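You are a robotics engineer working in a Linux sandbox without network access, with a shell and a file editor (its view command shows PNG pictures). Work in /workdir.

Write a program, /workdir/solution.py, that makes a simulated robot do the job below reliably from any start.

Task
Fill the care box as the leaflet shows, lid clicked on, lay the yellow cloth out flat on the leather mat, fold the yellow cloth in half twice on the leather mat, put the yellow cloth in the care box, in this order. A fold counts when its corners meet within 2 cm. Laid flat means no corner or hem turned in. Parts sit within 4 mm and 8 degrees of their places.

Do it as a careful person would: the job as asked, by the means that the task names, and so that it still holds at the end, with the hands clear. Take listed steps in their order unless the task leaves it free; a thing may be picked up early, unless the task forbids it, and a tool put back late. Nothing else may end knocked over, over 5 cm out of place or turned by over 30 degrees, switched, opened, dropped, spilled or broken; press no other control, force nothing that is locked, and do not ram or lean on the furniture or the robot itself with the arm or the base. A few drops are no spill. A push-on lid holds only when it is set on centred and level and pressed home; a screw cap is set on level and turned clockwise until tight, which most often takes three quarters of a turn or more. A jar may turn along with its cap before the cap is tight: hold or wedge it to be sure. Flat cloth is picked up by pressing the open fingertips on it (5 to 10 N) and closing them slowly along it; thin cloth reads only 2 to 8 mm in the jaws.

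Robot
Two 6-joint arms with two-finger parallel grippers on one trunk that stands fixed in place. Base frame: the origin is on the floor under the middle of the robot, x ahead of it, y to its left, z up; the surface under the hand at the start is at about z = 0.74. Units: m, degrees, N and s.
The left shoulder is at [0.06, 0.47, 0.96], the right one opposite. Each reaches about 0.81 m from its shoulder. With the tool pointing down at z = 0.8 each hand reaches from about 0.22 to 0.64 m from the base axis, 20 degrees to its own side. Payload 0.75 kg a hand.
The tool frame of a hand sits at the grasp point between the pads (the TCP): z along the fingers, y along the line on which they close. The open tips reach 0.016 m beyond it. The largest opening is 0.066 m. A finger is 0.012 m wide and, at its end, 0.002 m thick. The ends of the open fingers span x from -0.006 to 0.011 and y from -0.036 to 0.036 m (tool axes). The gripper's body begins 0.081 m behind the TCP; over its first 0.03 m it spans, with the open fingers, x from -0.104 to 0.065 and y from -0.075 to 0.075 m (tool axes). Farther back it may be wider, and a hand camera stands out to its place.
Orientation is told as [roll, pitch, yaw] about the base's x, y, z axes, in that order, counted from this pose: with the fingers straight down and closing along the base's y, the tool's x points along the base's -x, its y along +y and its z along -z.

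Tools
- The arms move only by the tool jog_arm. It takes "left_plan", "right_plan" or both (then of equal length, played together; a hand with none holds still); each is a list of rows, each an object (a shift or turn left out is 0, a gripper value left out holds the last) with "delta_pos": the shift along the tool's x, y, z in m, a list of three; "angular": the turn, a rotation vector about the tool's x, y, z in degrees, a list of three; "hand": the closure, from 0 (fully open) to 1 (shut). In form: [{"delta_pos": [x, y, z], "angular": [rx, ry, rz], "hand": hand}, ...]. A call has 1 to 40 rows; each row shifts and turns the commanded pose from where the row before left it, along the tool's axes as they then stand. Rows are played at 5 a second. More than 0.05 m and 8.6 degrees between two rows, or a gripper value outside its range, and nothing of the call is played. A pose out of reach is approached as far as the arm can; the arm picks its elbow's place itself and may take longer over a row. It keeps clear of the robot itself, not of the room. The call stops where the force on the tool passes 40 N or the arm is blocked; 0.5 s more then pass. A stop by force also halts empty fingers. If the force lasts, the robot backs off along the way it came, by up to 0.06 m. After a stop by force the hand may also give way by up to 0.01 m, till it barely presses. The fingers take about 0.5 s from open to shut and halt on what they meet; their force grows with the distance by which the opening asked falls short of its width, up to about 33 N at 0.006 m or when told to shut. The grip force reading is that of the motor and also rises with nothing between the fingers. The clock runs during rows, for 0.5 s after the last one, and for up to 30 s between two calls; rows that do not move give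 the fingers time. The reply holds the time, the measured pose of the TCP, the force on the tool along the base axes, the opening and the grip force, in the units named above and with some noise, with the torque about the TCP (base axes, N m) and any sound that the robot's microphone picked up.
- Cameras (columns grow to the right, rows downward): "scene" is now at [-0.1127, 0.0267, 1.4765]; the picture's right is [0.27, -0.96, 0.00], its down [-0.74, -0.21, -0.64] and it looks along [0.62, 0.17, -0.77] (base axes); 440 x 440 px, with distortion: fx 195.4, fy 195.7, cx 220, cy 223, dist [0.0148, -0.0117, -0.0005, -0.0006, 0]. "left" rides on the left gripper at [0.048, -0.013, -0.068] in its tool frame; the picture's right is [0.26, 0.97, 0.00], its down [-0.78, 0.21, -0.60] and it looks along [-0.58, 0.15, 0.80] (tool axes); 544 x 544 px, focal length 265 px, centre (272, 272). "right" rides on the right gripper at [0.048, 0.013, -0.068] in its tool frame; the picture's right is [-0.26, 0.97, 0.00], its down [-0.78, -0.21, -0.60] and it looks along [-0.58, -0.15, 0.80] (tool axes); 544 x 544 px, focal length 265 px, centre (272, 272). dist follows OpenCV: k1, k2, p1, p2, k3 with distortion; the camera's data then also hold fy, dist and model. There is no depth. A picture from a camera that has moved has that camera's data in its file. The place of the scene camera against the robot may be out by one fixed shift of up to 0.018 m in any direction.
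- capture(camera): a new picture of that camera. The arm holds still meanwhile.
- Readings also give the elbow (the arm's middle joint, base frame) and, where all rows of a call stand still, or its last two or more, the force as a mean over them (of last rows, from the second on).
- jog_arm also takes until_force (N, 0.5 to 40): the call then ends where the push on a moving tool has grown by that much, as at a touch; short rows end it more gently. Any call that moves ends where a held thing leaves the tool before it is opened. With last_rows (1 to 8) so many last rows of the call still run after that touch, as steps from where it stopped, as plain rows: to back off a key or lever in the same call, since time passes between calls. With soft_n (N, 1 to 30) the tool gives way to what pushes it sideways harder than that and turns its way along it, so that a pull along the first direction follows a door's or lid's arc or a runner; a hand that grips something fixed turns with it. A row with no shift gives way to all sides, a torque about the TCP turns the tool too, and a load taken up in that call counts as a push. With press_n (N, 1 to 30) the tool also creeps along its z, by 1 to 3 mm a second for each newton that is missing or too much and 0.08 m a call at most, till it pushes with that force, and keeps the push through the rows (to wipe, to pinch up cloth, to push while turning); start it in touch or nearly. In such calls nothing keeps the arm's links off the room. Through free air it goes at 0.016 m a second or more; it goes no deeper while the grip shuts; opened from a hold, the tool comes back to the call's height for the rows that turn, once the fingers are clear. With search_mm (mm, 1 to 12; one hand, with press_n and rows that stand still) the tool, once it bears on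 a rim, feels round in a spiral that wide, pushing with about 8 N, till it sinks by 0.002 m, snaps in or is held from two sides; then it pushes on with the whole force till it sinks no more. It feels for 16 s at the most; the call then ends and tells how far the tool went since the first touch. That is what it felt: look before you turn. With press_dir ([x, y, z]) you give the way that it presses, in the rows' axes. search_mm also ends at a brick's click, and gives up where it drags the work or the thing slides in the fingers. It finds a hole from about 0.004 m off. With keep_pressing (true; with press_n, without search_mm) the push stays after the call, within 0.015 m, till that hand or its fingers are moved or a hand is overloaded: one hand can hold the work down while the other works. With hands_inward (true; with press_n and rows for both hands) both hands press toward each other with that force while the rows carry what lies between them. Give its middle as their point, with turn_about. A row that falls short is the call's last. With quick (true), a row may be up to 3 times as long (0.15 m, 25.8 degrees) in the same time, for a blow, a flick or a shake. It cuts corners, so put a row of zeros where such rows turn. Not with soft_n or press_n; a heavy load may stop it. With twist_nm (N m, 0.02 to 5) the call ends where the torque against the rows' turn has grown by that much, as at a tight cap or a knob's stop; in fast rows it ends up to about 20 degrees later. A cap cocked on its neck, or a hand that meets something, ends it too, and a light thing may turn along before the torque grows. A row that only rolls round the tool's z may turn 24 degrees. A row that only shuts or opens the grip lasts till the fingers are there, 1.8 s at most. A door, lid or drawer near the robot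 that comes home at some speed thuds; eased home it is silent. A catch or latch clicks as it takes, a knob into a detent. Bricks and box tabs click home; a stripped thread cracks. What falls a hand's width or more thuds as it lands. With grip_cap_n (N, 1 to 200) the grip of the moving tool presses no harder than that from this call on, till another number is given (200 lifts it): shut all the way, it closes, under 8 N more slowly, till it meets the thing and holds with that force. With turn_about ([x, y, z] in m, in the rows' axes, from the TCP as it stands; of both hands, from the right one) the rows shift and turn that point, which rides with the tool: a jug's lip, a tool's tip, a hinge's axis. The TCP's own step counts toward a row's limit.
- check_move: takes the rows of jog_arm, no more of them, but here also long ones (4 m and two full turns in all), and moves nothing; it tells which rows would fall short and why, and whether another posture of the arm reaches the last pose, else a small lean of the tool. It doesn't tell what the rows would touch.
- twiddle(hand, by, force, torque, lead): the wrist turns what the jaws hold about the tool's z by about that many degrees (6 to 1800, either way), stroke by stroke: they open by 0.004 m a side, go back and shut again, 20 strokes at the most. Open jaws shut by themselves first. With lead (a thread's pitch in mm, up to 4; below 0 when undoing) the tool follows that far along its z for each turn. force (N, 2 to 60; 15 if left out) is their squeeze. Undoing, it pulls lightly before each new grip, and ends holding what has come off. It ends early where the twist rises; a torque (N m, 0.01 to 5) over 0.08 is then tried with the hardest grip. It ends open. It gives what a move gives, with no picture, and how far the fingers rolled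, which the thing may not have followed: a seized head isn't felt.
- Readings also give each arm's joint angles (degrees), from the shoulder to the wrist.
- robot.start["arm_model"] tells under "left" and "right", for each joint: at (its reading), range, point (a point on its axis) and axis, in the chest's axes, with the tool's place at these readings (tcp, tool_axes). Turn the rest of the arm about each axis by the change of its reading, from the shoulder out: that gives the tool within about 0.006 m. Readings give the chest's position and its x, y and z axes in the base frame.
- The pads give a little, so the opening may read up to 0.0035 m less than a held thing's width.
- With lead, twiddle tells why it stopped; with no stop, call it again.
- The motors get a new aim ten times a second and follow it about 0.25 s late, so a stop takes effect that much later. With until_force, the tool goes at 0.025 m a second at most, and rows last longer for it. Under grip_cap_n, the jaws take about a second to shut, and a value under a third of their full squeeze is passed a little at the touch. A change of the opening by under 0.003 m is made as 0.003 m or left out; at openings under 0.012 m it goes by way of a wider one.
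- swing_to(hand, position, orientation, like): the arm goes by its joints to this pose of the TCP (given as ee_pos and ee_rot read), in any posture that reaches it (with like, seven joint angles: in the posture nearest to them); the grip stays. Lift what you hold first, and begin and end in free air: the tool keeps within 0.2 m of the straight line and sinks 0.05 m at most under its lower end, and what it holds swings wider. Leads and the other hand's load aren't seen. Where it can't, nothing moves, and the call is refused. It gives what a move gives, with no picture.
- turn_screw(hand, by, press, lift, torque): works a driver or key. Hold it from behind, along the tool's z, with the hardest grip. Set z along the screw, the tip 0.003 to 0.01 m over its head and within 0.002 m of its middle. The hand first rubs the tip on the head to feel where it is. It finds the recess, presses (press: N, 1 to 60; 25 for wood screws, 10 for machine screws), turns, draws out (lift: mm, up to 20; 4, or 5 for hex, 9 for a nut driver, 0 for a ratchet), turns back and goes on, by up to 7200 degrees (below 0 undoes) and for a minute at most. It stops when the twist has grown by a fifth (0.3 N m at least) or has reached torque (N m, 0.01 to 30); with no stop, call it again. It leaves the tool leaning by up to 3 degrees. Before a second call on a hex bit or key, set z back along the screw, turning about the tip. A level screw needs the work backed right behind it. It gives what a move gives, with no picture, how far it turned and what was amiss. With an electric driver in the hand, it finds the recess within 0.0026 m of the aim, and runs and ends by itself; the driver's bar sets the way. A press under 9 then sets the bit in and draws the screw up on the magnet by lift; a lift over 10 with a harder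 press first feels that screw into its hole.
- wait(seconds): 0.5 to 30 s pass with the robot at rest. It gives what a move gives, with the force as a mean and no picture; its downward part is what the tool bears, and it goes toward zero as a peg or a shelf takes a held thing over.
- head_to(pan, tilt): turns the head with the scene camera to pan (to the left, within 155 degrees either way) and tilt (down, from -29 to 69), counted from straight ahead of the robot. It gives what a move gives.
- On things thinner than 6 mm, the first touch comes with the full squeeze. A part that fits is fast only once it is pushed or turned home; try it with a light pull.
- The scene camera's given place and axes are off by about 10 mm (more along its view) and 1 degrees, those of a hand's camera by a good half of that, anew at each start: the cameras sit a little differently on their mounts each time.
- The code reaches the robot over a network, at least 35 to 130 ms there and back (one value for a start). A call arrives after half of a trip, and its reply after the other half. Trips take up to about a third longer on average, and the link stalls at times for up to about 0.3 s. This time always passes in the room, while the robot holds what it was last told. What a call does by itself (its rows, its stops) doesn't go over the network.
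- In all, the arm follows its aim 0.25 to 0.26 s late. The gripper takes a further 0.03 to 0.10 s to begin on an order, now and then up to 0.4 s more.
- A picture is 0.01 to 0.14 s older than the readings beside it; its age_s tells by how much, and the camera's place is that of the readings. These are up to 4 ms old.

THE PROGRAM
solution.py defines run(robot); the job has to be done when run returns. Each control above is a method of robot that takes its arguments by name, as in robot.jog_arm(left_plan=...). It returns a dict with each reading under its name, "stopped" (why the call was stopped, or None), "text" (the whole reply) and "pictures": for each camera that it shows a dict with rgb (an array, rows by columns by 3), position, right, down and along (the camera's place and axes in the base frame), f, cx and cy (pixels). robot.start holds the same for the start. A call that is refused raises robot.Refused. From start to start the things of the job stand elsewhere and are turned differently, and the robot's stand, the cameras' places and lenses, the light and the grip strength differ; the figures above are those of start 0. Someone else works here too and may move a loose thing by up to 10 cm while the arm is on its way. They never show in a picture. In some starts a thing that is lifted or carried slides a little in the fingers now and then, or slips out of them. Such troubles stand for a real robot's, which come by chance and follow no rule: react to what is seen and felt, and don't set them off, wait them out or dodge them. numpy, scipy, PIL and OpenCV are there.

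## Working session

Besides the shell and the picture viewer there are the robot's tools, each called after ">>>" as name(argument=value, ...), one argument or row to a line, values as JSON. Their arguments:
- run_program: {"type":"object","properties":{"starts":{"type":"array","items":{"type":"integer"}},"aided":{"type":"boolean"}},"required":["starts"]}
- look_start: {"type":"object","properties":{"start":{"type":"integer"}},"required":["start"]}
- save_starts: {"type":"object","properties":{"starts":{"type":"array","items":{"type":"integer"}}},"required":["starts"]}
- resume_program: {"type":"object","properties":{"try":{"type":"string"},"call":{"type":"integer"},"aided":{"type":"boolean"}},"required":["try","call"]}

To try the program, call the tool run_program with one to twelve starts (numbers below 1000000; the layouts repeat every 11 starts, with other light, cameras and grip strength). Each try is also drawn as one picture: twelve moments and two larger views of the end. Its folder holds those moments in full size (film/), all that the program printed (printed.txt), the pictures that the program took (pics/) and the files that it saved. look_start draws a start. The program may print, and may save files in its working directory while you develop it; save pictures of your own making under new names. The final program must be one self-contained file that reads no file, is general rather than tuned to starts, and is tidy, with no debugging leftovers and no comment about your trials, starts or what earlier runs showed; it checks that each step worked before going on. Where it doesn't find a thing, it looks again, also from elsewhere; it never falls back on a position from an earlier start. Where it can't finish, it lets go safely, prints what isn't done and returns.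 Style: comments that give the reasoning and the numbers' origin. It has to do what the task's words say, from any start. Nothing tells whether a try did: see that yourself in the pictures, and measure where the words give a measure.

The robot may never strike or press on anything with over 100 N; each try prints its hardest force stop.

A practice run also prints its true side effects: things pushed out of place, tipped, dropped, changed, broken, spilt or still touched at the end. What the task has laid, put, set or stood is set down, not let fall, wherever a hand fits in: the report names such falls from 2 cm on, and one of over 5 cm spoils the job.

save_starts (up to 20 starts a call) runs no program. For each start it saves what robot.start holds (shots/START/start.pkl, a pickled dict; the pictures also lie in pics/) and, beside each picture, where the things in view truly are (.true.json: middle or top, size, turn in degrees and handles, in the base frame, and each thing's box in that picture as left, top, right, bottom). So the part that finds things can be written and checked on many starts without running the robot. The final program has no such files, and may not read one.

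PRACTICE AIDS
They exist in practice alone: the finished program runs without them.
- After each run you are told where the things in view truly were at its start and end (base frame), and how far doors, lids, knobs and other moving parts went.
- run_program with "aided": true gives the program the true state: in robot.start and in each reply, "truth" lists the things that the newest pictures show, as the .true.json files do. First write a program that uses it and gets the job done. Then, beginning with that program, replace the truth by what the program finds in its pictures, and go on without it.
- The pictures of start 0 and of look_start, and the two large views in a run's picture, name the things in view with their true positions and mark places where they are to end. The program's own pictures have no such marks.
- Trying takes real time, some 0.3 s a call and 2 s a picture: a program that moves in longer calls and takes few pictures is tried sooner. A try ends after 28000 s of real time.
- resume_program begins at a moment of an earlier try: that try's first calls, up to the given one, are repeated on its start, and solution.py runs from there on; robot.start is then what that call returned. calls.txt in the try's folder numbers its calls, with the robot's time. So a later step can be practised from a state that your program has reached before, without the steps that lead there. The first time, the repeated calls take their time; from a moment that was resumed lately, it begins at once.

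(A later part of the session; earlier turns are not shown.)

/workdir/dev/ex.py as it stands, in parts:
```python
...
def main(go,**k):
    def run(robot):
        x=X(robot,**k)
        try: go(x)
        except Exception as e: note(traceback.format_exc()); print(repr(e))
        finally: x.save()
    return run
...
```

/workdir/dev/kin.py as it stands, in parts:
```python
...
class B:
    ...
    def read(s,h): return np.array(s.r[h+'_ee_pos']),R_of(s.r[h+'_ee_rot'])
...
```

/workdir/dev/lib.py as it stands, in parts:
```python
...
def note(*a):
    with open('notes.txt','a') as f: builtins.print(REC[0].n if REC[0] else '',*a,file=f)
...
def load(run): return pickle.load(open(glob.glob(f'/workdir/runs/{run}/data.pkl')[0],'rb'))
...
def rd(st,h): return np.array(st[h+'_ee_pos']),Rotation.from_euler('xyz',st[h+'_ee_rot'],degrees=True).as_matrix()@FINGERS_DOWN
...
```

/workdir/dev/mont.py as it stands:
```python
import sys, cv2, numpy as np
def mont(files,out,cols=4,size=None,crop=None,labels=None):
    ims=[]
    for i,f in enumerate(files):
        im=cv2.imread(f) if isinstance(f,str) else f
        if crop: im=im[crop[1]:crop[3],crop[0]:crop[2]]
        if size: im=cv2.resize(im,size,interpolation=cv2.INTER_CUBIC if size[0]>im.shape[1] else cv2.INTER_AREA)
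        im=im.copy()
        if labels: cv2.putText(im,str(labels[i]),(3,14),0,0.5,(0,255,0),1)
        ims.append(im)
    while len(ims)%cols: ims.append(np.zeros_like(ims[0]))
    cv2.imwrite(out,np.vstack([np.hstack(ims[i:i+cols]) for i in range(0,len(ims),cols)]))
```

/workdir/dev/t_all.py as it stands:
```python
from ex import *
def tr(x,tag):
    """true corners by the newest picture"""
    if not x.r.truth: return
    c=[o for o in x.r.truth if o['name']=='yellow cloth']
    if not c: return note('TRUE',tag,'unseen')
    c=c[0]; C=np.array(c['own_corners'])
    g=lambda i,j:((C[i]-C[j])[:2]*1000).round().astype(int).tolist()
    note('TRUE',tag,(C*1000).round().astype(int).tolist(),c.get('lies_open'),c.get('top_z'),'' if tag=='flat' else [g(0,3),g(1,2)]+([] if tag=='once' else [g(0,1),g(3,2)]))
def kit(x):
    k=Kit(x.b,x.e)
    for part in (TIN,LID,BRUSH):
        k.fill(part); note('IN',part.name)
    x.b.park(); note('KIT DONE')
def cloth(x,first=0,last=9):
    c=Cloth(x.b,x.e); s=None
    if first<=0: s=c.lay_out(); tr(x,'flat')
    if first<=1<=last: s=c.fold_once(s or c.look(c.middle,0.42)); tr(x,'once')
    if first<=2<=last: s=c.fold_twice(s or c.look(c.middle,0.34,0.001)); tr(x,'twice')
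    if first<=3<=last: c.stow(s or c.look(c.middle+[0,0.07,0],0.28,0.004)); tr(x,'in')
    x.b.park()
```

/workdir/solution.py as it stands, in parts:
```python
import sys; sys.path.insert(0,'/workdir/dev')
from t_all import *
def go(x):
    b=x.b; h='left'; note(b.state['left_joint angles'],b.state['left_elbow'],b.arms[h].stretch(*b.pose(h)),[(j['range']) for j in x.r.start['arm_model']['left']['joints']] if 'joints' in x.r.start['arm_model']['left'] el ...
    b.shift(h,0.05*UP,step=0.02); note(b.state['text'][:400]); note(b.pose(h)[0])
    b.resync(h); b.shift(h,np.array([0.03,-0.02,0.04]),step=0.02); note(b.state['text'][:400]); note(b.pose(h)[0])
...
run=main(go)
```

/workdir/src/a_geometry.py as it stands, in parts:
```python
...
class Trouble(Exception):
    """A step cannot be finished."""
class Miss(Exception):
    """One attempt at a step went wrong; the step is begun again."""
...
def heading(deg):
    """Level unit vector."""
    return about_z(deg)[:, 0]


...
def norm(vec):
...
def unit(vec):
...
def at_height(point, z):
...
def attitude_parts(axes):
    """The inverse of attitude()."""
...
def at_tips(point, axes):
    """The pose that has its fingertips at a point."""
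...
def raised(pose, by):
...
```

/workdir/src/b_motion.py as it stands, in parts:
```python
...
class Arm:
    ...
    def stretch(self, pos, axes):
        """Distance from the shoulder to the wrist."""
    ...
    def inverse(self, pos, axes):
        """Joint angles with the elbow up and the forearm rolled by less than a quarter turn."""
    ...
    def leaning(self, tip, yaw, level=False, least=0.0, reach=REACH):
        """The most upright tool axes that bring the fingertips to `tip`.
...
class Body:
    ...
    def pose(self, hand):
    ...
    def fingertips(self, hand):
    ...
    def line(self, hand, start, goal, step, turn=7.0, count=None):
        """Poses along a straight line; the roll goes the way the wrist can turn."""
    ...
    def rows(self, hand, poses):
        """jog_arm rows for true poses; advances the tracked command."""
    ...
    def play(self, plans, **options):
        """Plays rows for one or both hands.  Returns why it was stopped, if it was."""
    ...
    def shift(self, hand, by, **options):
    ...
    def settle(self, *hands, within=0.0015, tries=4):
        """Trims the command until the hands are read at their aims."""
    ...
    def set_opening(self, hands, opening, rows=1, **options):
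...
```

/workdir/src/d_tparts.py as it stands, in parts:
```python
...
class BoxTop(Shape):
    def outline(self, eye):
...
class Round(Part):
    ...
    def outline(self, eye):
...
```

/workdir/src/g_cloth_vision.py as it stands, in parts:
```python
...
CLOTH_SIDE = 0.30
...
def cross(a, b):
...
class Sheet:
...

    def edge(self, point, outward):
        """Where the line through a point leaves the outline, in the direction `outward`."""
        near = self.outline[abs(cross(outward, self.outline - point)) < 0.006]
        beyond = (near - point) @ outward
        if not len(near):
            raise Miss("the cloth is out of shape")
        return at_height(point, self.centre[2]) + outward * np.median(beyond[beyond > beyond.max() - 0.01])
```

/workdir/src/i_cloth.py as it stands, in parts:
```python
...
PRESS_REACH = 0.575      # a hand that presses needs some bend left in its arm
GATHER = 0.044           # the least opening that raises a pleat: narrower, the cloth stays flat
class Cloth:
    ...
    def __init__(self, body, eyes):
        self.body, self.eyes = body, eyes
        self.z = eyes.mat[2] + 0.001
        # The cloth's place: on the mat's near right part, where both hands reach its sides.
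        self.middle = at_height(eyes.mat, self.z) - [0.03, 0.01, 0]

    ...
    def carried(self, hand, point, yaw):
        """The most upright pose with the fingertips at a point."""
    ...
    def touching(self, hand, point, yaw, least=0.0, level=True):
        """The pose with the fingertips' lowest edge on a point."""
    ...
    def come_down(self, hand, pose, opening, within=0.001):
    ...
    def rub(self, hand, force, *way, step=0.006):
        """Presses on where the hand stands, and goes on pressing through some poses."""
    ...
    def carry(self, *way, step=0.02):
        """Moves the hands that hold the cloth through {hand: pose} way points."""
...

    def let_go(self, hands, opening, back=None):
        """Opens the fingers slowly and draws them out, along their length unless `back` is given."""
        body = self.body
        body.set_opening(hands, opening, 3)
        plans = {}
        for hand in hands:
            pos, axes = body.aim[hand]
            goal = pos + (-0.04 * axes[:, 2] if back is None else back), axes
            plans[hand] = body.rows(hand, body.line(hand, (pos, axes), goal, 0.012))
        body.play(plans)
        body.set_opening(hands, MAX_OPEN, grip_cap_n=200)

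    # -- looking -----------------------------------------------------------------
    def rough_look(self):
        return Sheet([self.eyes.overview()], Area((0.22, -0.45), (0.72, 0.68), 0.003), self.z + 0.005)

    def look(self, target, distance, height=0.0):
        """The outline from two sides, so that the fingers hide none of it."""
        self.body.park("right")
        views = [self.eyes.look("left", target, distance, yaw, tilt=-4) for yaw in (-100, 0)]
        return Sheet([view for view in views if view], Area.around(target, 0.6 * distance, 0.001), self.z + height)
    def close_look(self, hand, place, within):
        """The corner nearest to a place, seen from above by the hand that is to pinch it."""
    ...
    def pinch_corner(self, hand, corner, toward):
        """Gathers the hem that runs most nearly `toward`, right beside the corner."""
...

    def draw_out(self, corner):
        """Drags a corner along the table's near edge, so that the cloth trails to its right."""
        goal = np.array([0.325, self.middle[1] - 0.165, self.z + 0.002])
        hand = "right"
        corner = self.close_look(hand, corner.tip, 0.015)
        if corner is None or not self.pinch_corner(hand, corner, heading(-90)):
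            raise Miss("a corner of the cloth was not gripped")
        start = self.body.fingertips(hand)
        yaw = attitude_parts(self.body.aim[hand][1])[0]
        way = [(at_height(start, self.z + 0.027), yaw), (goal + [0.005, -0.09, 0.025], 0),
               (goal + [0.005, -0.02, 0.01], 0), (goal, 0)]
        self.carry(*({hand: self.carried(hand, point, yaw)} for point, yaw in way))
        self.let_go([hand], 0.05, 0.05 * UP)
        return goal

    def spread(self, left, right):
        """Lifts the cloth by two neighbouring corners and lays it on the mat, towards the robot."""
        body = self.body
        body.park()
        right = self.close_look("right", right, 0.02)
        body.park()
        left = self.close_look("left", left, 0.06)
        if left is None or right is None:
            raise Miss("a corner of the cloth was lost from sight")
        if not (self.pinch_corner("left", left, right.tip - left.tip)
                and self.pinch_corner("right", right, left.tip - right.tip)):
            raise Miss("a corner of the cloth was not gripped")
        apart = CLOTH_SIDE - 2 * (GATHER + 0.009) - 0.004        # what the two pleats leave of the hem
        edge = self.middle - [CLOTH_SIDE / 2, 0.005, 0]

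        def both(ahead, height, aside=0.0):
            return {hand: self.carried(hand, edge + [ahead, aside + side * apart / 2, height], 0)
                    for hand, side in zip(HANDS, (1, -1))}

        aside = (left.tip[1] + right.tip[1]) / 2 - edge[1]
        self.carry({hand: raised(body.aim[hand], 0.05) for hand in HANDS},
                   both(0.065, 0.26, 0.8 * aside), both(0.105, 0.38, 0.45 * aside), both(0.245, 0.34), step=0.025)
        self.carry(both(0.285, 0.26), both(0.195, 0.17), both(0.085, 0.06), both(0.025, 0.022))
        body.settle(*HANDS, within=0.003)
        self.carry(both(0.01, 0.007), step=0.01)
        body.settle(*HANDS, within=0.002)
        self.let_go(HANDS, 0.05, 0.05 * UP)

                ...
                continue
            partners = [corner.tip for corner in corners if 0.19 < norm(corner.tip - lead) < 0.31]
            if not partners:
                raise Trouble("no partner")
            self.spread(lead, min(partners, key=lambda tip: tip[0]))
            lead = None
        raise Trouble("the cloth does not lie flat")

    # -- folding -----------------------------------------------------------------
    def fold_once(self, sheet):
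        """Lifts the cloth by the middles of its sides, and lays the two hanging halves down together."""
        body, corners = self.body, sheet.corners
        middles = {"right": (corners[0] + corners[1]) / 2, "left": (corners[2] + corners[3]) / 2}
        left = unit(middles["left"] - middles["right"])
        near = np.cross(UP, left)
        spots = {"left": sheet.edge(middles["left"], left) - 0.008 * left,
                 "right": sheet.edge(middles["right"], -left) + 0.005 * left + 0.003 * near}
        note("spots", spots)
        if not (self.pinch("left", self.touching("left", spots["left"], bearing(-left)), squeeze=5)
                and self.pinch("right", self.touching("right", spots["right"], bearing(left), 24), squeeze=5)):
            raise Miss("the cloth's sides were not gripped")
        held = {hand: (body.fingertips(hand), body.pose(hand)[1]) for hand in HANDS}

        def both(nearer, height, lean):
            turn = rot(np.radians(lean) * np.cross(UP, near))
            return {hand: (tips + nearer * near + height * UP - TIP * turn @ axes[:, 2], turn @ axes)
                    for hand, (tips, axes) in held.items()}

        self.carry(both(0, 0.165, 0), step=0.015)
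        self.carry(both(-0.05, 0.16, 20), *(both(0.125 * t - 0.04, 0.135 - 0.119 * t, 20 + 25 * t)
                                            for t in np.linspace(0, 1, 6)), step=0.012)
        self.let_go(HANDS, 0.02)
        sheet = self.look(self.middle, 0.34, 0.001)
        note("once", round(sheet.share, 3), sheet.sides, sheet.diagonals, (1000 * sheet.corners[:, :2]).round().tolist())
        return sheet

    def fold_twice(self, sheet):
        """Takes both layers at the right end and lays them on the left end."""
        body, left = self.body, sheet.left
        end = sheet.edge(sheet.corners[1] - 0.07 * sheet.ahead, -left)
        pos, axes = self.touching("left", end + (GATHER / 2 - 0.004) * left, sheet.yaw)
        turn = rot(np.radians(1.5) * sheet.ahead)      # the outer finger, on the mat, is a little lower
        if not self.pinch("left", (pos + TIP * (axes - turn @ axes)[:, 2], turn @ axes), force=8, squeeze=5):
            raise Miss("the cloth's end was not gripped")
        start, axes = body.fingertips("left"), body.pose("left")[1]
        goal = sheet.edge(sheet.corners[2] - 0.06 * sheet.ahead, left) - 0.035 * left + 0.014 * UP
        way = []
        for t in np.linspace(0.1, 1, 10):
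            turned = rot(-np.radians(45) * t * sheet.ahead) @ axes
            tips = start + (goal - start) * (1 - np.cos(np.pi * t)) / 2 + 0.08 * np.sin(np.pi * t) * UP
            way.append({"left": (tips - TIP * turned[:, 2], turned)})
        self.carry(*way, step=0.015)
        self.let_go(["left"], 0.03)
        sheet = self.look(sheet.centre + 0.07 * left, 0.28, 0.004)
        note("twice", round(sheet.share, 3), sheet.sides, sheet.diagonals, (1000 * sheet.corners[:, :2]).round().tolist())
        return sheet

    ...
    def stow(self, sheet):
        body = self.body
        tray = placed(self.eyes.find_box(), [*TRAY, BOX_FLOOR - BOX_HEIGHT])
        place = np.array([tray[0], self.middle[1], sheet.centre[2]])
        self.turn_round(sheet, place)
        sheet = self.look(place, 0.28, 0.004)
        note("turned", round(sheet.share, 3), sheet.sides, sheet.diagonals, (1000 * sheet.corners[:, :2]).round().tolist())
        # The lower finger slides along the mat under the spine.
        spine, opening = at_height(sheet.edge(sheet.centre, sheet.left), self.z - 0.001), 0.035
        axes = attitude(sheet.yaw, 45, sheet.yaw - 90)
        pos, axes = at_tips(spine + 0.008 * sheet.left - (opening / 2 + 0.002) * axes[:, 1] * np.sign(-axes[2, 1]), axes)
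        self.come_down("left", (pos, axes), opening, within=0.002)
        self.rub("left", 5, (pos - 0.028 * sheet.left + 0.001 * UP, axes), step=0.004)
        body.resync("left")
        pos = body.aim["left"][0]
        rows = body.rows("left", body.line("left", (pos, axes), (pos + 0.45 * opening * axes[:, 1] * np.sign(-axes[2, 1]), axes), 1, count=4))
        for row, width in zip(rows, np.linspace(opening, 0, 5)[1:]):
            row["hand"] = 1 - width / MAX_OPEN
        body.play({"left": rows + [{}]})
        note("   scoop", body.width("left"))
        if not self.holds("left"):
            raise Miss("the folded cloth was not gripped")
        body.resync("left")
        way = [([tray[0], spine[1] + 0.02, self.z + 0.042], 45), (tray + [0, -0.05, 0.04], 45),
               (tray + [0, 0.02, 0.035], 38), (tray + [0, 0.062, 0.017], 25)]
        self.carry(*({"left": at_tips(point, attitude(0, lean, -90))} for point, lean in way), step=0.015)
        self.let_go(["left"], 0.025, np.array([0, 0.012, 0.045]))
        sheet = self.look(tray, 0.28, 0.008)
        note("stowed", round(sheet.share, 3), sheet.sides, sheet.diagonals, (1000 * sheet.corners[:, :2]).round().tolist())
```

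```bash
cd /workdir; cat runs/059*/notes.txt | cut -c1-500; head -3 runs/058_start9/calls.txt
```

```text
0 [5.1, -0.6, 0.0, 103.4, -0.6, 78.1, 4.9] [0.116, 0.465, 1.2609] 0.42207010571184933 [[-175.0, 175.0], [-104.0, 70.0], [0.0, 0.0], [2.0, 178.0], [-175.0, 175.0], [-105.0, 126.0], [-175.0, 175.0]]
1 time: 228.2
left_ee_pos: [0.4051, 0.442, 1.045]
left_ee_rot: [0.6, 0.7, -0.3]
left_wrist_force: [0.9, 0.0, -3.7]
left_ft_torque: [-0.06, -0.12, -0.03]
left_width: 0.0646
left_finger_force: 0.1
left_joint angles: [5.0, -1.9, 0.0, 95.2, -0.6, 87.5, 4.6]
left_elbow: [0.1089, 0.466, 1.262]
right_ee_pos: [0.3323, -0.4202, 1.0836]
right_ee_rot: [-0.7, -1.0, 2.6]
right_wrist_force: [3.9, 0.6, 1.8]
right_
1 [0.41  0.442 1.046]
2 time: 229.6
left_ee_pos: [0.4335, 0.4229, 1.0911]
left_ee_rot: [0.5, -0.3, -0.4]
left_wrist_force: [-6.1, 1.7, -3.5]
left_ft_torque: [-0.04, -0.14, -0.04]
left_width: 0.0646
left_finger_force: 0.1
left_joint angles: [7.5, 3.5, 0.0, 79.8, -0.6, 96.6, 7.0]
left_elbow: [0.1372, 0.4601, 1.2559]
right_ee_pos: [0.3322, -0.4203, 1.0836]
right_ee_rot: [-0.7, -1.0, 2.6]
right_wrist_force: [4.3, 0.2, 0.2]
r
2 [0.438 0.423 1.092]
3 [0.332 0.469 1.082] [0.2, -16.7, 0.0, 103.7, 0.0, 93.9, -0.7]
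1 2.2 s jog_arm
2 3.0 s jog_arm
3 4.2 s head_to
```

```bash
cd /workdir; cat > dev/t_z.py <<'E'
import sys; sys.path.insert(0,'/workdir/dev')
from lib import *
d=load('058_start9'); p=d['pics'][-1]['state']; print(p['left_joint angles'],p['left_elbow'],p['left_wrist_force'])
a=Arm('left',d['start']); r=rd(p,'left'); print(a.stretch(*r),r[0]-0.2*r[1][:,2],a.inverse(*r),a.inverse(r[0]+0.06*UP,r[1]))
d=load('040_start0')
for l in d['log'][-16:-6]:
    if l['h']=='left': r=l['read']; print(l['n'],r[0],a.stretch(*r),r[0]-0.2*r[1][:,2],(l['cmd'][0]-l['before'][0]))
E
python3 dev/t_z.py; sed -i 's/note(b.state\[.text.\]\[:400\])/note([l for l in b.state["text"].split("\\n") if not l.startswith(("left","right","chest","head"))])/g' solution.py
```

```text
[60.8, 16.1, 0.0, 151.5, -101.6, 41.2, 70.0] [0.1291, 0.347, 1.2321] [3.5, -2.9, -6.9]
0.2058824502215434 [0.16  0.291 0.939] [  60.762   16.055  151.599   78.28   -41.174 -109.898] [ 60.762  -0.355 151.095 -81.96   40.618  44.152]
18 [0.442 0.307 0.916] 0.44313897854400114 [0.441 0.306 1.116] [0.002 0.    0.173]
20 [0.342 0.309 0.766] 0.21377520091365168 [0.204 0.32  0.91 ] [-0.1    0.003 -0.148]
22 [0.341 0.309 0.766] 0.21277342130095797 [0.203 0.321 0.91 ] [-0.001  0.001  0.001]
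23 [0.314 0.313 0.793] 0.18796461373130555 [0.175 0.323 0.937] [-0.027  0.001  0.034]
```

>>> resume_program(
  try="058_start9",
  call=495,
)

```text
start 9: the program ran to its end; ended at 691 s after 3 calls; force stops 0; side effects: none; picture: runs/060_start9/film.png
truly, at the start (base frame, m): care box middle [0.414, 0.419, 0.753], turned 177.0 degrees; polish tin middle [0.59, -0.036, 0.759], turned -91.0 degrees; polish brush middle [0.645, -0.203, 0.757], turned -90.0 degrees; polish tin lid middle [0.522, -0.143, 0.745], turned 49.0 degrees; yellow cloth middle [0.389, -0.132, 0.758], its own corners [[0.358, -0.022, 0.741], [0.364, -0.124, 0.741], [0.49, -0.229, 0.741], [0.319, -0.151, 0.741]], 24% lying open; leather mat top [0.455, 0.195, 0.742], turned -90.0 degrees; care box top [0.416, 0.456, 0.746], turned 177.0 degrees; long candle arm middle [0.31, -0.595, 0.769], turned -90.0 degrees; candlestick foot middle [0.49, -0.595, 0.819], turned -90.0 degrees; care kit leaflet middle [0.771, 0.144, 0.873], turned -89.0 degrees; drip pan middle [0.41, -0.355, 0.745], turned -90.0 degrees; drip pan middle [0.315, -0.355, 0.745], turned -90.0 degrees
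truly, at the end (base frame, m): care box middle [0.448, 0.504, 0.751], turned -90.0 degrees; polish tin middle [0.553, 0.571, 0.764], turned -26.0 degrees; polish brush middle [0.554, 0.462, 0.762], turned -90.0 degrees; polish tin lid middle [0.553, 0.571, 0.78], turned 120.0 degrees; yellow cloth middle [0.369, 0.177, 0.744], its own corners [[0.434, 0.324, 0.743], [0.426, 0.029, 0.747], [0.458, 0.043, 0.747], [0.421, 0.331, 0.744]], 51% lying open; leather mat top [0.455, 0.195, 0.742], turned -90.0 degrees; care box top [0.411, 0.504, 0.745], turned -90.0 degrees; drip pan middle [0.315, -0.355, 0.745], turned -90.0 degrees; flat offcut middle [0.265, 0.752, 0.888], turned -173.0 degrees; drip pan middle [0.41, -0.355, 0.745], turned -90.0 degrees; long candle arm middle [0.31, -0.595, 0.769], turned -90.0 degrees; drip pan middle [0.315, -0.26, 0.745], turned -90.0 degrees; drip pan middle [0.41, -0.26, 0.745], turned -90.0 degrees; drip pan middle [0.5, -0.307, 0.745], turned -90.0 degrees; candlestick foot middle [0.49, -0.595, 0.819], turned -90.0 degrees; large forged hook middle [0.07, 0.73, 0.883], turned -172.0 degrees
```

```bash
cd /workdir; cat runs/060*/notes.txt | cut -c1-500
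```

```text
0 [61.1, 20.1, 0.0, 151.3, -105.4, 42.8, 75.7] [0.137, 0.3309, 1.221] 0.20937561053977383 [[-175.0, 175.0], [-104.0, 70.0], [0.0, 0.0], [2.0, 178.0], [-175.0, 175.0], [-105.0, 126.0], [-175.0, 175.0]]
1 ['time: 686.1']
1 [0.304 0.303 0.836]
2 ['time: 687.5']
2 [0.332 0.288 0.877]
3 [0.329 0.469 1.077] [-1.0, -17.0, 0.0, 104.8, 1.6, 93.5, -2.0]
```

```bash
cd /workdir; python3 - <<'E'
s=open('src/i_cloth.py').read()
s=s.replace("[0.03, 0.01, 0]","[0.025, 0.01, 0]")
a=s.index('    def let_go('); b=s.index('    # -- looking')
s=s[:a]+'''    def let_go(self, hands, opening, back, rise=0.05):
        """Opens the fingers slowly, draws them out along their length, and rises upright."""
        body, plans = self.body, {}
        body.set_opening(hands, opening, 3)
        for hand in hands:
            start = pos, axes = body.aim[hand]
            out = pos - back * axes[:, 2], axes
            above = self.carried(hand, out[0] + axes @ PAD + rise * UP, attitude_parts(axes)[0])
            plans[hand] = body.rows(hand, body.line(hand, start, out, 0.01) + body.line(hand, out, above, 0.02))
        body.play(plans)
        body.set_opening(hands, MAX_OPEN, grip_cap_n=200)

    def set_down(self, places, pull=0.0):
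        """Undoes pinches.  `places` gives each hand's point and the way to its free end of cloth.

        The free end hangs from the fingers, so the hand lands moving away from it.  Then
        the fingers open under pressure, and the outer one draws the pleat flat.
        """
        body, landing, plans = self.body, {}, {}
        for hand, (point, outward) in places.items():
            axes = body.arms[hand].leaning(point + 0.03 * outward, attitude_parts(body.aim[hand][1])[0], reach=PRESS_REACH)
            landing[hand] = at_tips(point - 0.012 * outward + 0.002 * UP, axes)
        self.carry({hand: (pos + 0.012 * places[hand][1] + 0.02 * UP, axes) for hand, (pos, axes) in landing.items()})
        body.settle(*places, within=0.003)
        self.carry(landing, step=0.008)
        for hand, (pos, axes) in landing.items():
            outward, slope = places[hand][1], abs(axes[2, 1])
            drawn = pos + (0.012 + pull) * outward
            widths = np.linspace(0, GATHER, 7)[1:]
            poses = [(pos + t * (drawn - pos), axes) for t in (0, 0, 0, 0.5, 1)]
            poses += [(drawn + w / 2 * (outward + slope * UP), axes) for w in widths]
            plans[hand] = body.rows(hand, poses) + [{}]
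            for row, width in zip(plans[hand][5:], widths):
                row["hand"] = 1 - width / MAX_OPEN
        if body.play(plans, press_n=4):         # opening reads as a slip
            body.set_opening(list(places), GATHER, 2)
        note("   set down", [(1000 * (body.pose(h)[0] - body.aim[h][0])).round().tolist() + [round(1000 * body.fingertips(h)[2])] for h in places])
        body.play({hand: body.rows(hand, body.line(hand, body.aim[hand], raised(body.aim[hand], 0.05), 0.015)) for hand in places})
        body.set_opening(list(places), MAX_OPEN, grip_cap_n=200)

'''+s[b:]
a=s.index('    def draw_out('); b=s.index('    def spread(')
s=s[:a]+'''    def draw_out(self, corner):
        """Drags a corner along the table's near edge, so that the cloth trails to its right."""
        hand = "right"
        corner = self.close_look(hand, corner.tip, 0.015)
        if corner is None or not self.pinch_corner(hand, corner, heading(-90)):
            raise Miss("a corner of the cloth was not gripped")
        start = self.body.fingertips(hand)
        goal = np.array([0.325, start[1] + 0.19, self.z])
        yaw = attitude_parts(self.body.aim[hand][1])[0]
        way = [(at_height(start, self.z + 0.03), yaw), (goal + [0.005, -0.09, 0.03], 0), (goal + 0.03 * UP, 0)]
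        self.carry(*({hand: self.carried(hand, point, yaw)} for point, yaw in way))
        self.set_down({hand: (goal, heading(90))})
        return goal + [-0.012, GATHER + 0.009, 0]

'''+s[b:]
a=s.index('        self.carry(both(0.285'); b=s.index('    # -- folding')
s=s[:a]+'''        self.carry(both(0.285, 0.26), both(0.195, 0.17), both(0.085, 0.06), both(0.025, 0.028))
        self.set_down({hand: (edge + [0.012, side * apart / 2, 0], heading(90 * side)) for hand, side in zip(HANDS, (1, -1))})

    def stroke(self, start, end):
        """Draws the cloth along with the shut fingertips."""
        arm = self.body.arms["left"]
        farther = max(start, end, key=lambda point: norm(point - arm.shoulder))
        pos, axes = self.touching("left", farther, arm.outward(start), level=False)
        self.come_down("left", (pos + start - farther, axes), 0.0, within=0.002)
        self.rub("left", 4, (pos + end - farther + 0.001 * UP, axes))
        self.body.shift("left", 0.03 * UP, step=0.015)
        self.body.set_opening(["left"], MAX_OPEN)

    def smooth(self):
        """Strokes the corners to their places, the worst first.  Returns the cloth if it then lies flat."""
        outward = np.array([heading(turn) for turn in (-135, -45, 45, 135)])
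        places = self.middle + CLOTH_SIDE / np.sqrt(2) * outward
        for _ in range(8):
            sheet = self.look(self.middle, 0.42)
            off = np.linalg.norm(places - sheet.corners, axis=1)
            note("sheet", round(sheet.share, 3), sheet.sides, sheet.diagonals, (1000 * off).round(), (1000 * sheet.blunt).round())
            if sheet.share > 0.97 and min(sheet.diagonals) > 0.412 and max(off) < 0.015:
                return sheet
            worst = off.argmax()
            inward = unit(sheet.centre - sheet.corners[worst])
            self.stroke(sheet.corners[worst] + 0.028 * inward, places[worst] - 0.024 * outward[worst])
        return sheet

    def lay_out(self):
        lead = None
        for _ in range(8):
            sheet = self.rough_look()
            note("rough", sheet.centre, round(sheet.share, 2))
            if sheet.share > 0.7:
                return self.smooth()
            corners = self.corners("right", sheet.centre)
            if lead is None:
                lead = self.draw_out(min(corners, key=lambda corner: corner.tip[0]))
                continue
            partners = [corner.tip for corner in corners if 0.19 < norm(corner.tip - lead) < 0.32]
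            if not partners:
                raise Trouble("no partner")
            self.spread(lead, min(partners, key=lambda tip: tip[0]))
            lead = None
        raise Trouble("the cloth does not lie flat")

'''+s[b:]
s=s.replace("self.let_go(HANDS, 0.02)","self.let_go(HANDS, 0.02, 0.025)").replace('self.let_go(["left"], 0.03)','self.let_go(["left"], 0.03, 0.04)').replace('self.let_go(["left"], 0.025, np.array([0, 0.012, 0.045]))','self.let_go(["left"], 0.025, 0.025)')
s=s.replace('left = self.close_look("left", left, 0.06)','left = self.close_look("left", left, 0.05)')
open('src/i_cloth.py','w').write(s)
s=open('src/g_cloth_vision.py').read()
s=s.replace('''axis=1)

    def edge(''','''axis=1)
        # A square corner is 0.03 wide at 0.015 from its tip; one that is turned in is wider.
        self.blunt = np.array([np.ptp(cross(way, self.outline[(corner - self.outline) @ way < 0.015])) - 0.03
                               for corner, way in zip(self.corners, map(heading, self.yaw + np.arange(-135, 180, 90)))])

    def edge(''')
open('src/g_cloth_vision.py','w').write(s)
E
cat > solution.py <<'E'
import sys; sys.path.insert(0,'/workdir/dev')
from t_all import *
def go(x):
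    kit(x); cloth(x)
run=main(go,survey=True)
E
python3 -c "import solution"
```

```text
(no output)
```

>>> run_program(
  starts=[0,3,8,5],
  aided=true,
)

```text
start 0: the program ran to its end; ended at 653 s after 491 calls; force stops 0; side effects: care cloth is still touched; picture: runs/061_start0/film.png
truly, at the start (base frame, m): care box middle [0.435, 0.39, 0.753], turned -28.0 degrees; polish tin middle [0.567, -0.036, 0.759], turned -91.0 degrees; polish brush middle [0.638, -0.175, 0.757], turned 77.0 degrees; polish tin lid middle [0.513, -0.116, 0.745], turned -83.0 degrees; yellow cloth middle [0.389, -0.132, 0.758], its own corners [[0.358, -0.022, 0.741], [0.364, -0.124, 0.741], [0.49, -0.228, 0.741], [0.319, -0.151, 0.741]], 24% lying open; leather mat top [0.455, 0.195, 0.742], turned -90.0 degrees; care box top [0.418, 0.357, 0.747], turned -28.0 degrees; long candle arm middle [0.31, -0.595, 0.769], turned -90.0 degrees; candlestick foot middle [0.49, -0.595, 0.819], turned -90.0 degrees; drip pan middle [0.41, -0.355, 0.745], turned -90.0 degrees; drip pan middle [0.315, -0.355, 0.745], turned -90.0 degrees
truly, at the end (base frame, m): care box middle [0.455, 0.506, 0.751], turned -90.0 degrees; polish tin middle [0.561, 0.572, 0.764], turned -25.0 degrees; polish brush middle [0.56, 0.462, 0.762], turned 89.0 degrees; polish tin lid middle [0.561, 0.572, 0.78], turned -17.0 degrees; yellow cloth middle [0.428, 0.192, 0.744], its own corners [[0.561, 0.343, 0.743], [0.566, 0.047, 0.743], [0.278, 0.056, 0.745], [0.306, 0.342, 0.745]], 95% lying open; leather mat top [0.455, 0.195, 0.742], turned -90.0 degrees; care box top [0.418, 0.506, 0.745], turned -90.0 degrees; drip pan middle [0.41, -0.26, 0.745], turned -90.0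 degrees; drip pan middle [0.315, -0.26, 0.745], turned -90.0 degrees; drip pan middle [0.5, -0.307, 0.745], turned -90.0 degrees; care kit leaflet middle [0.791, 0.219, 0.873], turned -81.0 degrees; short candle arm middle [0.585, -0.32, 0.767], turned -90.0 degrees; drip pan middle [0.41, -0.355, 0.745], turned -90.0 degrees; drip pan middle [0.315, -0.355, 0.745], turned -90.0 degrees
Miss("the cloth's sides were not gripped")

start 3: the program ran to its end; ended at 620 s after 473 calls; force stops 0; side effects: care cloth is still touched; picture: runs/061_start3/film.png
truly, at the start (base frame, m): care box middle [0.387, 0.442, 0.752], turned -178.0 degrees; polish tin middle [0.661, 0.179, 0.76], turned -9.0 degrees; polish brush middle [0.559, -0.066, 0.757], turned -2.0 degrees; polish tin lid middle [0.614, -0.151, 0.745], turned 100.0 degrees; yellow cloth middle [0.389, -0.132, 0.758], its own corners [[0.358, -0.022, 0.741], [0.364, -0.124, 0.741], [0.49, -0.228, 0.741], [0.319, -0.151, 0.741]], 24% lying open; leather mat top [0.455, 0.195, 0.742], turned -90.0 degrees; care box top [0.385, 0.479, 0.746], turned -178.0 degrees; drip pan middle [0.315, -0.26, 0.745], turned -90.0 degrees; drip pan middle [0.41, -0.26, 0.745], turned -90.0 degrees; drip pan middle [0.5, -0.307, 0.745], turned -90.0 degrees; drip pan middle [0.315, -0.355, 0.745], turned -90.0 degrees; drip pan middle [0.41, -0.355, 0.745], turned -90.0 degrees; care kit leaflet middle [0.812, 0.159, 0.873], turned -87.0 degrees; short candle arm middle [0.585, -0.32, 0.767], turned -90.0 degrees
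truly, at the end (base frame, m): care box middle [0.457, 0.502, 0.751], turned -91.0 degrees; polish tin middle [0.563, 0.567, 0.764], turned 16.0 degrees; polish brush middle [0.563, 0.458, 0.764], turned 89.0 degrees; polish tin lid middle [0.563, 0.567, 0.781], turned 175.0 degrees; yellow cloth middle [0.427, 0.191, 0.744], its own corners [[0.561, 0.342, 0.743], [0.564, 0.046, 0.743], [0.281, 0.049, 0.743], [0.303, 0.342, 0.745]], 93% lying open; leather mat top [0.455, 0.195, 0.742], turned -90.0 degrees; care box top [0.42, 0.502, 0.745], turned -91.0 degrees; drip pan middle [0.41, -0.26, 0.745], turned -90.0 degrees; drip pan middle [0.315, -0.26, 0.745], turned -90.0 degrees; drip pan middle [0.5, -0.307, 0.745], turned -90.0 degrees; short candle arm middle [0.585, -0.32, 0.767], turned -90.0 degrees; drip pan middle [0.41, -0.355, 0.745], turned -90.0 degrees; care kit leaflet middle [0.812, 0.159, 0.873], turned -87.0 degrees; drip pan middle [0.315, -0.355, 0.745], turned -90.0 degrees
Miss("the cloth's sides were not gripped")

start 8: the program ran to its end; ended at 459 s after 367 calls; force stops 0; side effects: none; picture: runs/061_start8/film.png
truly, at the start (base frame, m): care box middle [0.537, 0.444, 0.753], turned -9.0 degrees; polish tin middle [0.483, -0.009, 0.759], turned 81.0 degrees; polish brush middle [0.625, 0.081, 0.759], turned 124.0 degrees; polish tin lid middle [0.615, -0.061, 0.745], turned -85.0 degrees; yellow cloth middle [0.389, -0.082, 0.758], its own corners [[0.358, 0.028, 0.741], [0.364, -0.074, 0.741], [0.49, -0.179, 0.741], [0.319, -0.101, 0.741]], 24% lying open; leather mat top [0.455, 0.245, 0.742], turned -90.0 degrees; care box top [0.531, 0.408, 0.747], turned -9.0 degrees; drip pan middle [0.315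, -0.21, 0.745], turned -90.0 degrees; drip pan middle [0.41, -0.21, 0.745], turned -90.0 degrees; care kit leaflet middle [0.805, 0.309, 0.873], turned -87.0 degrees; drip pan middle [0.315, -0.305, 0.745], turned -90.0 degrees; drip pan middle [0.41, -0.305, 0.745], turned -90.0 degrees
truly, at the end (base frame, m): care box middle [0.458, 0.553, 0.751], turned -92.0 degrees; polish tin middle [0.566, 0.617, 0.764], turned 128.0 degrees; polish brush middle [0.564, 0.509, 0.764], turned 88.0 degrees; polish tin lid middle [0.566, 0.617, 0.78], turned -15.0 degrees; yellow cloth middle [0.409, 0.243, 0.745], its own corners [[0.496, 0.363, 0.743], [0.556, 0.116, 0.743], [0.27, 0.091, 0.743], [0.26, 0.363, 0.744]], 92% lying open; leather mat top [0.455, 0.245, 0.742], turned -90.0 degrees; care box top [0.421, 0.554, 0.745], turned -92.0 degrees
Miss('a corner of the cloth was not gripped')

start 5: the program ran to its end; ended at 703 s after 526 calls; force stops 0; side effects: care cloth is still touched; picture: runs/061_start5/film.png
truly, at the start (base frame, m): care box middle [0.471, 0.415, 0.753], turned -11.0 degrees; polish tin middle [0.521, -0.056, 0.759], turned 172.0 degrees; polish brush middle [0.608, -0.087, 0.757], turned 102.0 degrees; polish tin lid middle [0.522, -0.142, 0.745], turned 95.0 degrees; yellow cloth middle [0.389, -0.132, 0.758], its own corners [[0.358, -0.022, 0.741], [0.364, -0.124, 0.741], [0.49, -0.228, 0.741], [0.319, -0.151, 0.741]], 24% lying open; leather mat top [0.455, 0.195, 0.742], turned -90.0 degrees; care box top [0.464, 0.378, 0.747], turned -11.0 degrees; drip pan middle [0.315, -0.26, 0.745], turned -90.0 degrees; drip pan middle [0.41, -0.26, 0.745], turned -90.0 degrees; drip pan middle [0.315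, -0.355, 0.745], turned -90.0 degrees; drip pan middle [0.5, -0.307, 0.745], turned -90.0 degrees; drip pan middle [0.41, -0.355, 0.745], turned -90.0 degrees; short candle arm middle [0.585, -0.32, 0.767], turned -90.0 degrees
truly, at the end (base frame, m): care box middle [0.451, 0.503, 0.751], turned -90.0 degrees; polish tin middle [0.558, 0.568, 0.764], turned -120.0 degrees; polish brush middle [0.557, 0.461, 0.764], turned 90.0 degrees; polish tin lid middle [0.558, 0.568, 0.78], turned 168.0 degrees; yellow cloth middle [0.427, 0.185, 0.744], its own corners [[0.568, 0.329, 0.743], [0.555, 0.033, 0.743], [0.287, 0.105, 0.743], [0.313, 0.342, 0.743]], 91% lying open; leather mat top [0.455, 0.195, 0.742], turned -90.0 degrees; care box top [0.414, 0.503, 0.745], turned -90.0 degrees; drip pan middle [0.41, -0.26, 0.745], turned -90.0 degrees; drip pan middle [0.315, -0.26, 0.745], turned -90.0 degrees; drip pan middle [0.5, -0.307, 0.745], turned -90.0 degrees; short candle arm middle [0.585, -0.32, 0.767], turned -90.0 degrees; drip pan middle [0.41, -0.355, 0.745], turned -90.0 degrees; drip pan middle [0.315, -0.355, 0.745], turned -90.0 degrees; care kit leaflet middle [0.821, 0.158, 0.873], turned -92.0 degrees
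Miss("the cloth's sides were not gripped")
```

```bash
cd /workdir; cat > dev/cn.sh <<'E'
#!/bin/bash
# cloth notes: cn.sh RUN [pattern]
for f in /workdir/runs/$1*/notes.txt; do echo "== $f" | sed 's/.workdir.runs.//'; (grep -q 'KIT DONE' $f && sed -n '/KIT DONE/,$p' $f || cat $f) | grep -v '^  File\|^    [a-z~^]\|^ *[~^]*$\| seen \|Traceback' | grep -E "${2:-.}" | cut -c1-${3:-170}; done
E
chmod +x dev/cn.sh; dev/cn.sh 061
```

```text
== 061_start0/notes.txt
290 KIT DONE
291 rough [ 0.394 -0.155  0.748] 0.21
310    pinch right [ 3.   2.7 -1.9] 0
311    width 0.0018
316    set down [[5.0, -0.0, 0.0, 744]]
320 rough [ 0.34  -0.055  0.748] 0.29
347    pinch left [-0.3 -1.2  0.6] 0
348    width 0.002
354    pinch right [ 2.1  2.  -2.1] 0
355    width 0.0015
361    set down [[4.0, -7.0, 0.0, 744], [1.0, 7.0, 0.0, 742]]
365 rough [0.415 0.194 0.748] 0.84
371 sheet 0.845 [0.243 0.291 0.277 0.255] [0.379 0.374] [37. 55. 17. 11.] [ 8. 12.  5.  8.]
384 sheet 0.946 [0.285 0.293 0.288 0.269] [0.406 0.396] [15.  9. 16. 38.] [22. 13.  7.  8.]
397 sheet 0.956 [0.28  0.29  0.293 0.287] [0.409 0.403] [13. 24.  8.  2.] [14.  9.  6.  8.]
412 sheet 0.957 [0.285 0.293 0.289 0.282] [0.41  0.402] [16.  8. 15. 27.] [15. 13.  6.  8.]
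426 sheet 0.959 [0.28  0.29  0.293 0.288] [0.41  0.404] [10. 18.  6.  3.] [14.  9.  5.  8.]
440 sheet 0.959 [0.283 0.295 0.289 0.282] [0.41  0.403] [17.  8. 14. 27.] [14. 13.  7.  9.]
454 sheet 0.959 [0.28  0.291 0.292 0.287] [0.409 0.404] [12. 18.  5.  4.] [14. 10.  7.  8.]
469 sheet 0.96 [0.285 0.295 0.288 0.283] [0.41  0.404] [16.  7. 14. 26.] [14. 13.  8.  8.]
476 TRUE flat [[589, 323, 743], [582, 28, 743], [294, 35, 744], [300, 318, 745]] 0.98 0.752 
476 spots {'left': array([0.441, 0.314, 0.743]), 'right': array([0.434, 0.035, 0.743])}
482    pinch left [ 2.6 -0.3  1.5] 0
483    width 0.002
490    pinch right [ 1.9 -0.9 -0.6] 24
491    width 0.0
lib.Miss: the cloth's sides were not gripped
== 061_start3/notes.txt
272 KIT DONE
273 rough [ 0.393 -0.156  0.748] 0.2
292    pinch right [ 0.2  0.6 -0.5] 0
293    width 0.0034
299    set down [[7.0, -4.0, 0.0, 743]]
303 rough [ 0.341 -0.063  0.748] 0.28
327    pinch left [ 1.5 -2.3  2.6] 0
328    width 0.0019
335    pinch right [ 0.2  0.6 -0.6] 0
336    width 0.0019
345    set down [[2.0, -6.0, 0.0, 743], [1.0, 9.0, 0.0, 744]]
349 rough [0.397 0.181 0.748] 0.84
355 sheet 0.832 [0.215 0.289 0.287 0.269] [0.376 0.372] [17. 93. 44. 14.] [32. 16.  4.  6.]
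369 sheet 0.944 [0.281 0.29  0.287 0.287] [0.412 0.398] [41. 11. 25. 48.] [ 9. 11.  5.  6.]
384 sheet 0.952 [0.277 0.289 0.294 0.294] [0.414 0.402] [13. 34. 14.  1.] [ 9. 12.  4.  4.]
397 sheet 0.955 [0.283 0.291 0.29  0.292] [0.414 0.403] [23.  6. 15. 26.] [10. 11.  5.  3.]
411 sheet 0.955 [0.278 0.29  0.295 0.294] [0.414 0.404] [ 4. 20.  7.  4.] [ 8. 12.  5.  4.]
426 sheet 0.957 [0.284 0.292 0.291 0.292] [0.414 0.405] [23.  6. 14. 25.] [ 9. 12.  5.  4.]
440 sheet 0.955 [0.279 0.29  0.295 0.294] [0.413 0.405] [ 7. 19.  4.  2.] [ 9. 11.  5.  3.]
453 sheet 0.956 [0.283 0.292 0.291 0.291] [0.414 0.405] [22.  7. 16. 25.] [9. 9. 5. 3.]
459 TRUE flat [[589, 321, 743], [579, 27, 743], [298, 25, 743], [297, 317, 745]] 0.98 0.751 
459 spots {'left': array([0.44 , 0.313, 0.743]), 'right': array([0.435, 0.034, 0.743])}
464    pinch left [ 0.9 -0.8 -0. ] 0
465    width 0.0019
472    pinch right [ 1.7 -0.1  0.9] 24
473    width 0.0
lib.Miss: the cloth's sides were not gripped
== 061_start5/notes.txt
323 KIT DONE
324 rough [ 0.401 -0.155  0.746] 0.21
341    pinch right [ 1.1 -0.6 -1.3] 0
342    width 0.0061
347    set down [[7.0, -5.0, 0.0, 741]]
351 rough [ 0.356 -0.067  0.746] 0.26
375    pinch left [ 2.8 -5.9  1.8] 0
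376    width 0.0022
383    pinch right [-0.9 -0.1 -0.8] 0
384    width 0.0022
393    set down [[0.0, -3.0, 0.0, 743], [-5.0, 3.0, 0.0, 742]]
397 rough [0.417 0.189 0.746] 0.88
403 sheet 0.891 [0.282 0.29  0.283 0.258] [0.391 0.396] [38. 36. 23.  9.] [1. 9. 4. 5.]
418 sheet 0.897 [0.279 0.286 0.289 0.261] [0.393 0.394] [ 3. 23. 35. 44.] [ 7. 10.  5.  4.]
431 sheet 0.914 [0.286 0.287 0.287 0.267] [0.396 0.4  ] [34. 32. 21.  6.] [ 2. 10.  3.  5.]
446 sheet 0.901 [0.28  0.285 0.291 0.262] [0.395 0.395] [ 7. 25. 32. 40.] [ 5. 10.  2.  4.]
460 sheet 0.914 [0.284 0.287 0.287 0.268] [0.395 0.4  ] [34. 33. 20.  3.] [ 4. 10.  3.  5.]
475 sheet 0.899 [0.279 0.285 0.29  0.259] [0.393 0.394] [11. 29. 34. 39.] [8. 9. 4. 6.]
490 sheet 0.912 [0.273 0.286 0.288 0.269] [0.388 0.401] [31. 37. 22.  3.] [14.  9.  3.  5.]
503 sheet 0.92 [0.283 0.292 0.288 0.262] [0.394 0.401] [13. 12. 18. 29.] [ 8. 17.  4.  4.]
510 TRUE flat [[574, 318, 743], [575, 26, 743], [299, 73, 743], [285, 309, 744]] 0.95 0.759 
510 spots {'left': array([0.432, 0.304, 0.741]), 'right': array([0.431, 0.03 , 0.741])}
517    pinch left [ 2.2 -2.6  0.8] 0
518    width 0.0036
525    pinch right [1.6 1.  0.3] 24
526    width 0.0004
lib.Miss: the cloth's sides were not gripped
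== 061_start8/notes.txt
277 KIT DONE
278 rough [ 0.394 -0.102  0.748] 0.21
297    pinch right [1.8 2.2 0.8] 0
298    width 0.0058
302    set down [[7.0, -6.0, 0.0, 749]]
306 rough [ 0.349 -0.016  0.748] 0.28
329    pinch left [ 2.1 -3.8  1.3] 0
330    width 0.002
337    pinch right [1.  0.1 0.3] 0
338    width 0.002
345    set down [[-0.0, -28.0, 0.0, 748], [0.0, 23.0, 0.0, 756]]
349 rough [0.391 0.26  0.748] 0.63
lib.Miss: a corner of the cloth was not gripped
```

```bash
cd /workdir; cat > dev/t_z.py <<'E'
import sys,os,cv2,numpy as np,pickle
rows=[]
for s in (0,3,5,8):
    d=pickle.load(open(f'/workdir/runs/061_start{s}/data.pkl','rb'))
    I=[i for i,p in enumerate(d['pics']) if 'smooth' in p['tag']][::2]
    if not I: I=[i for i,p in enumerate(d['pics']) if 'corners' in p['tag']][-3:]*2
    os.system(f"python3 dev/tv.py 061_start{s} '{[I[k] for k in (0,1,2,-2,-1)]}' 5 0.23 -0.01 0.63 0.39 0.0011 >/dev/null"); rows.append(cv2.imread('dev/m.png'))
cv2.imwrite('dev/m.png',np.vstack(rows))
E
python3 dev/t_z.py
```

```text
(no output)
```

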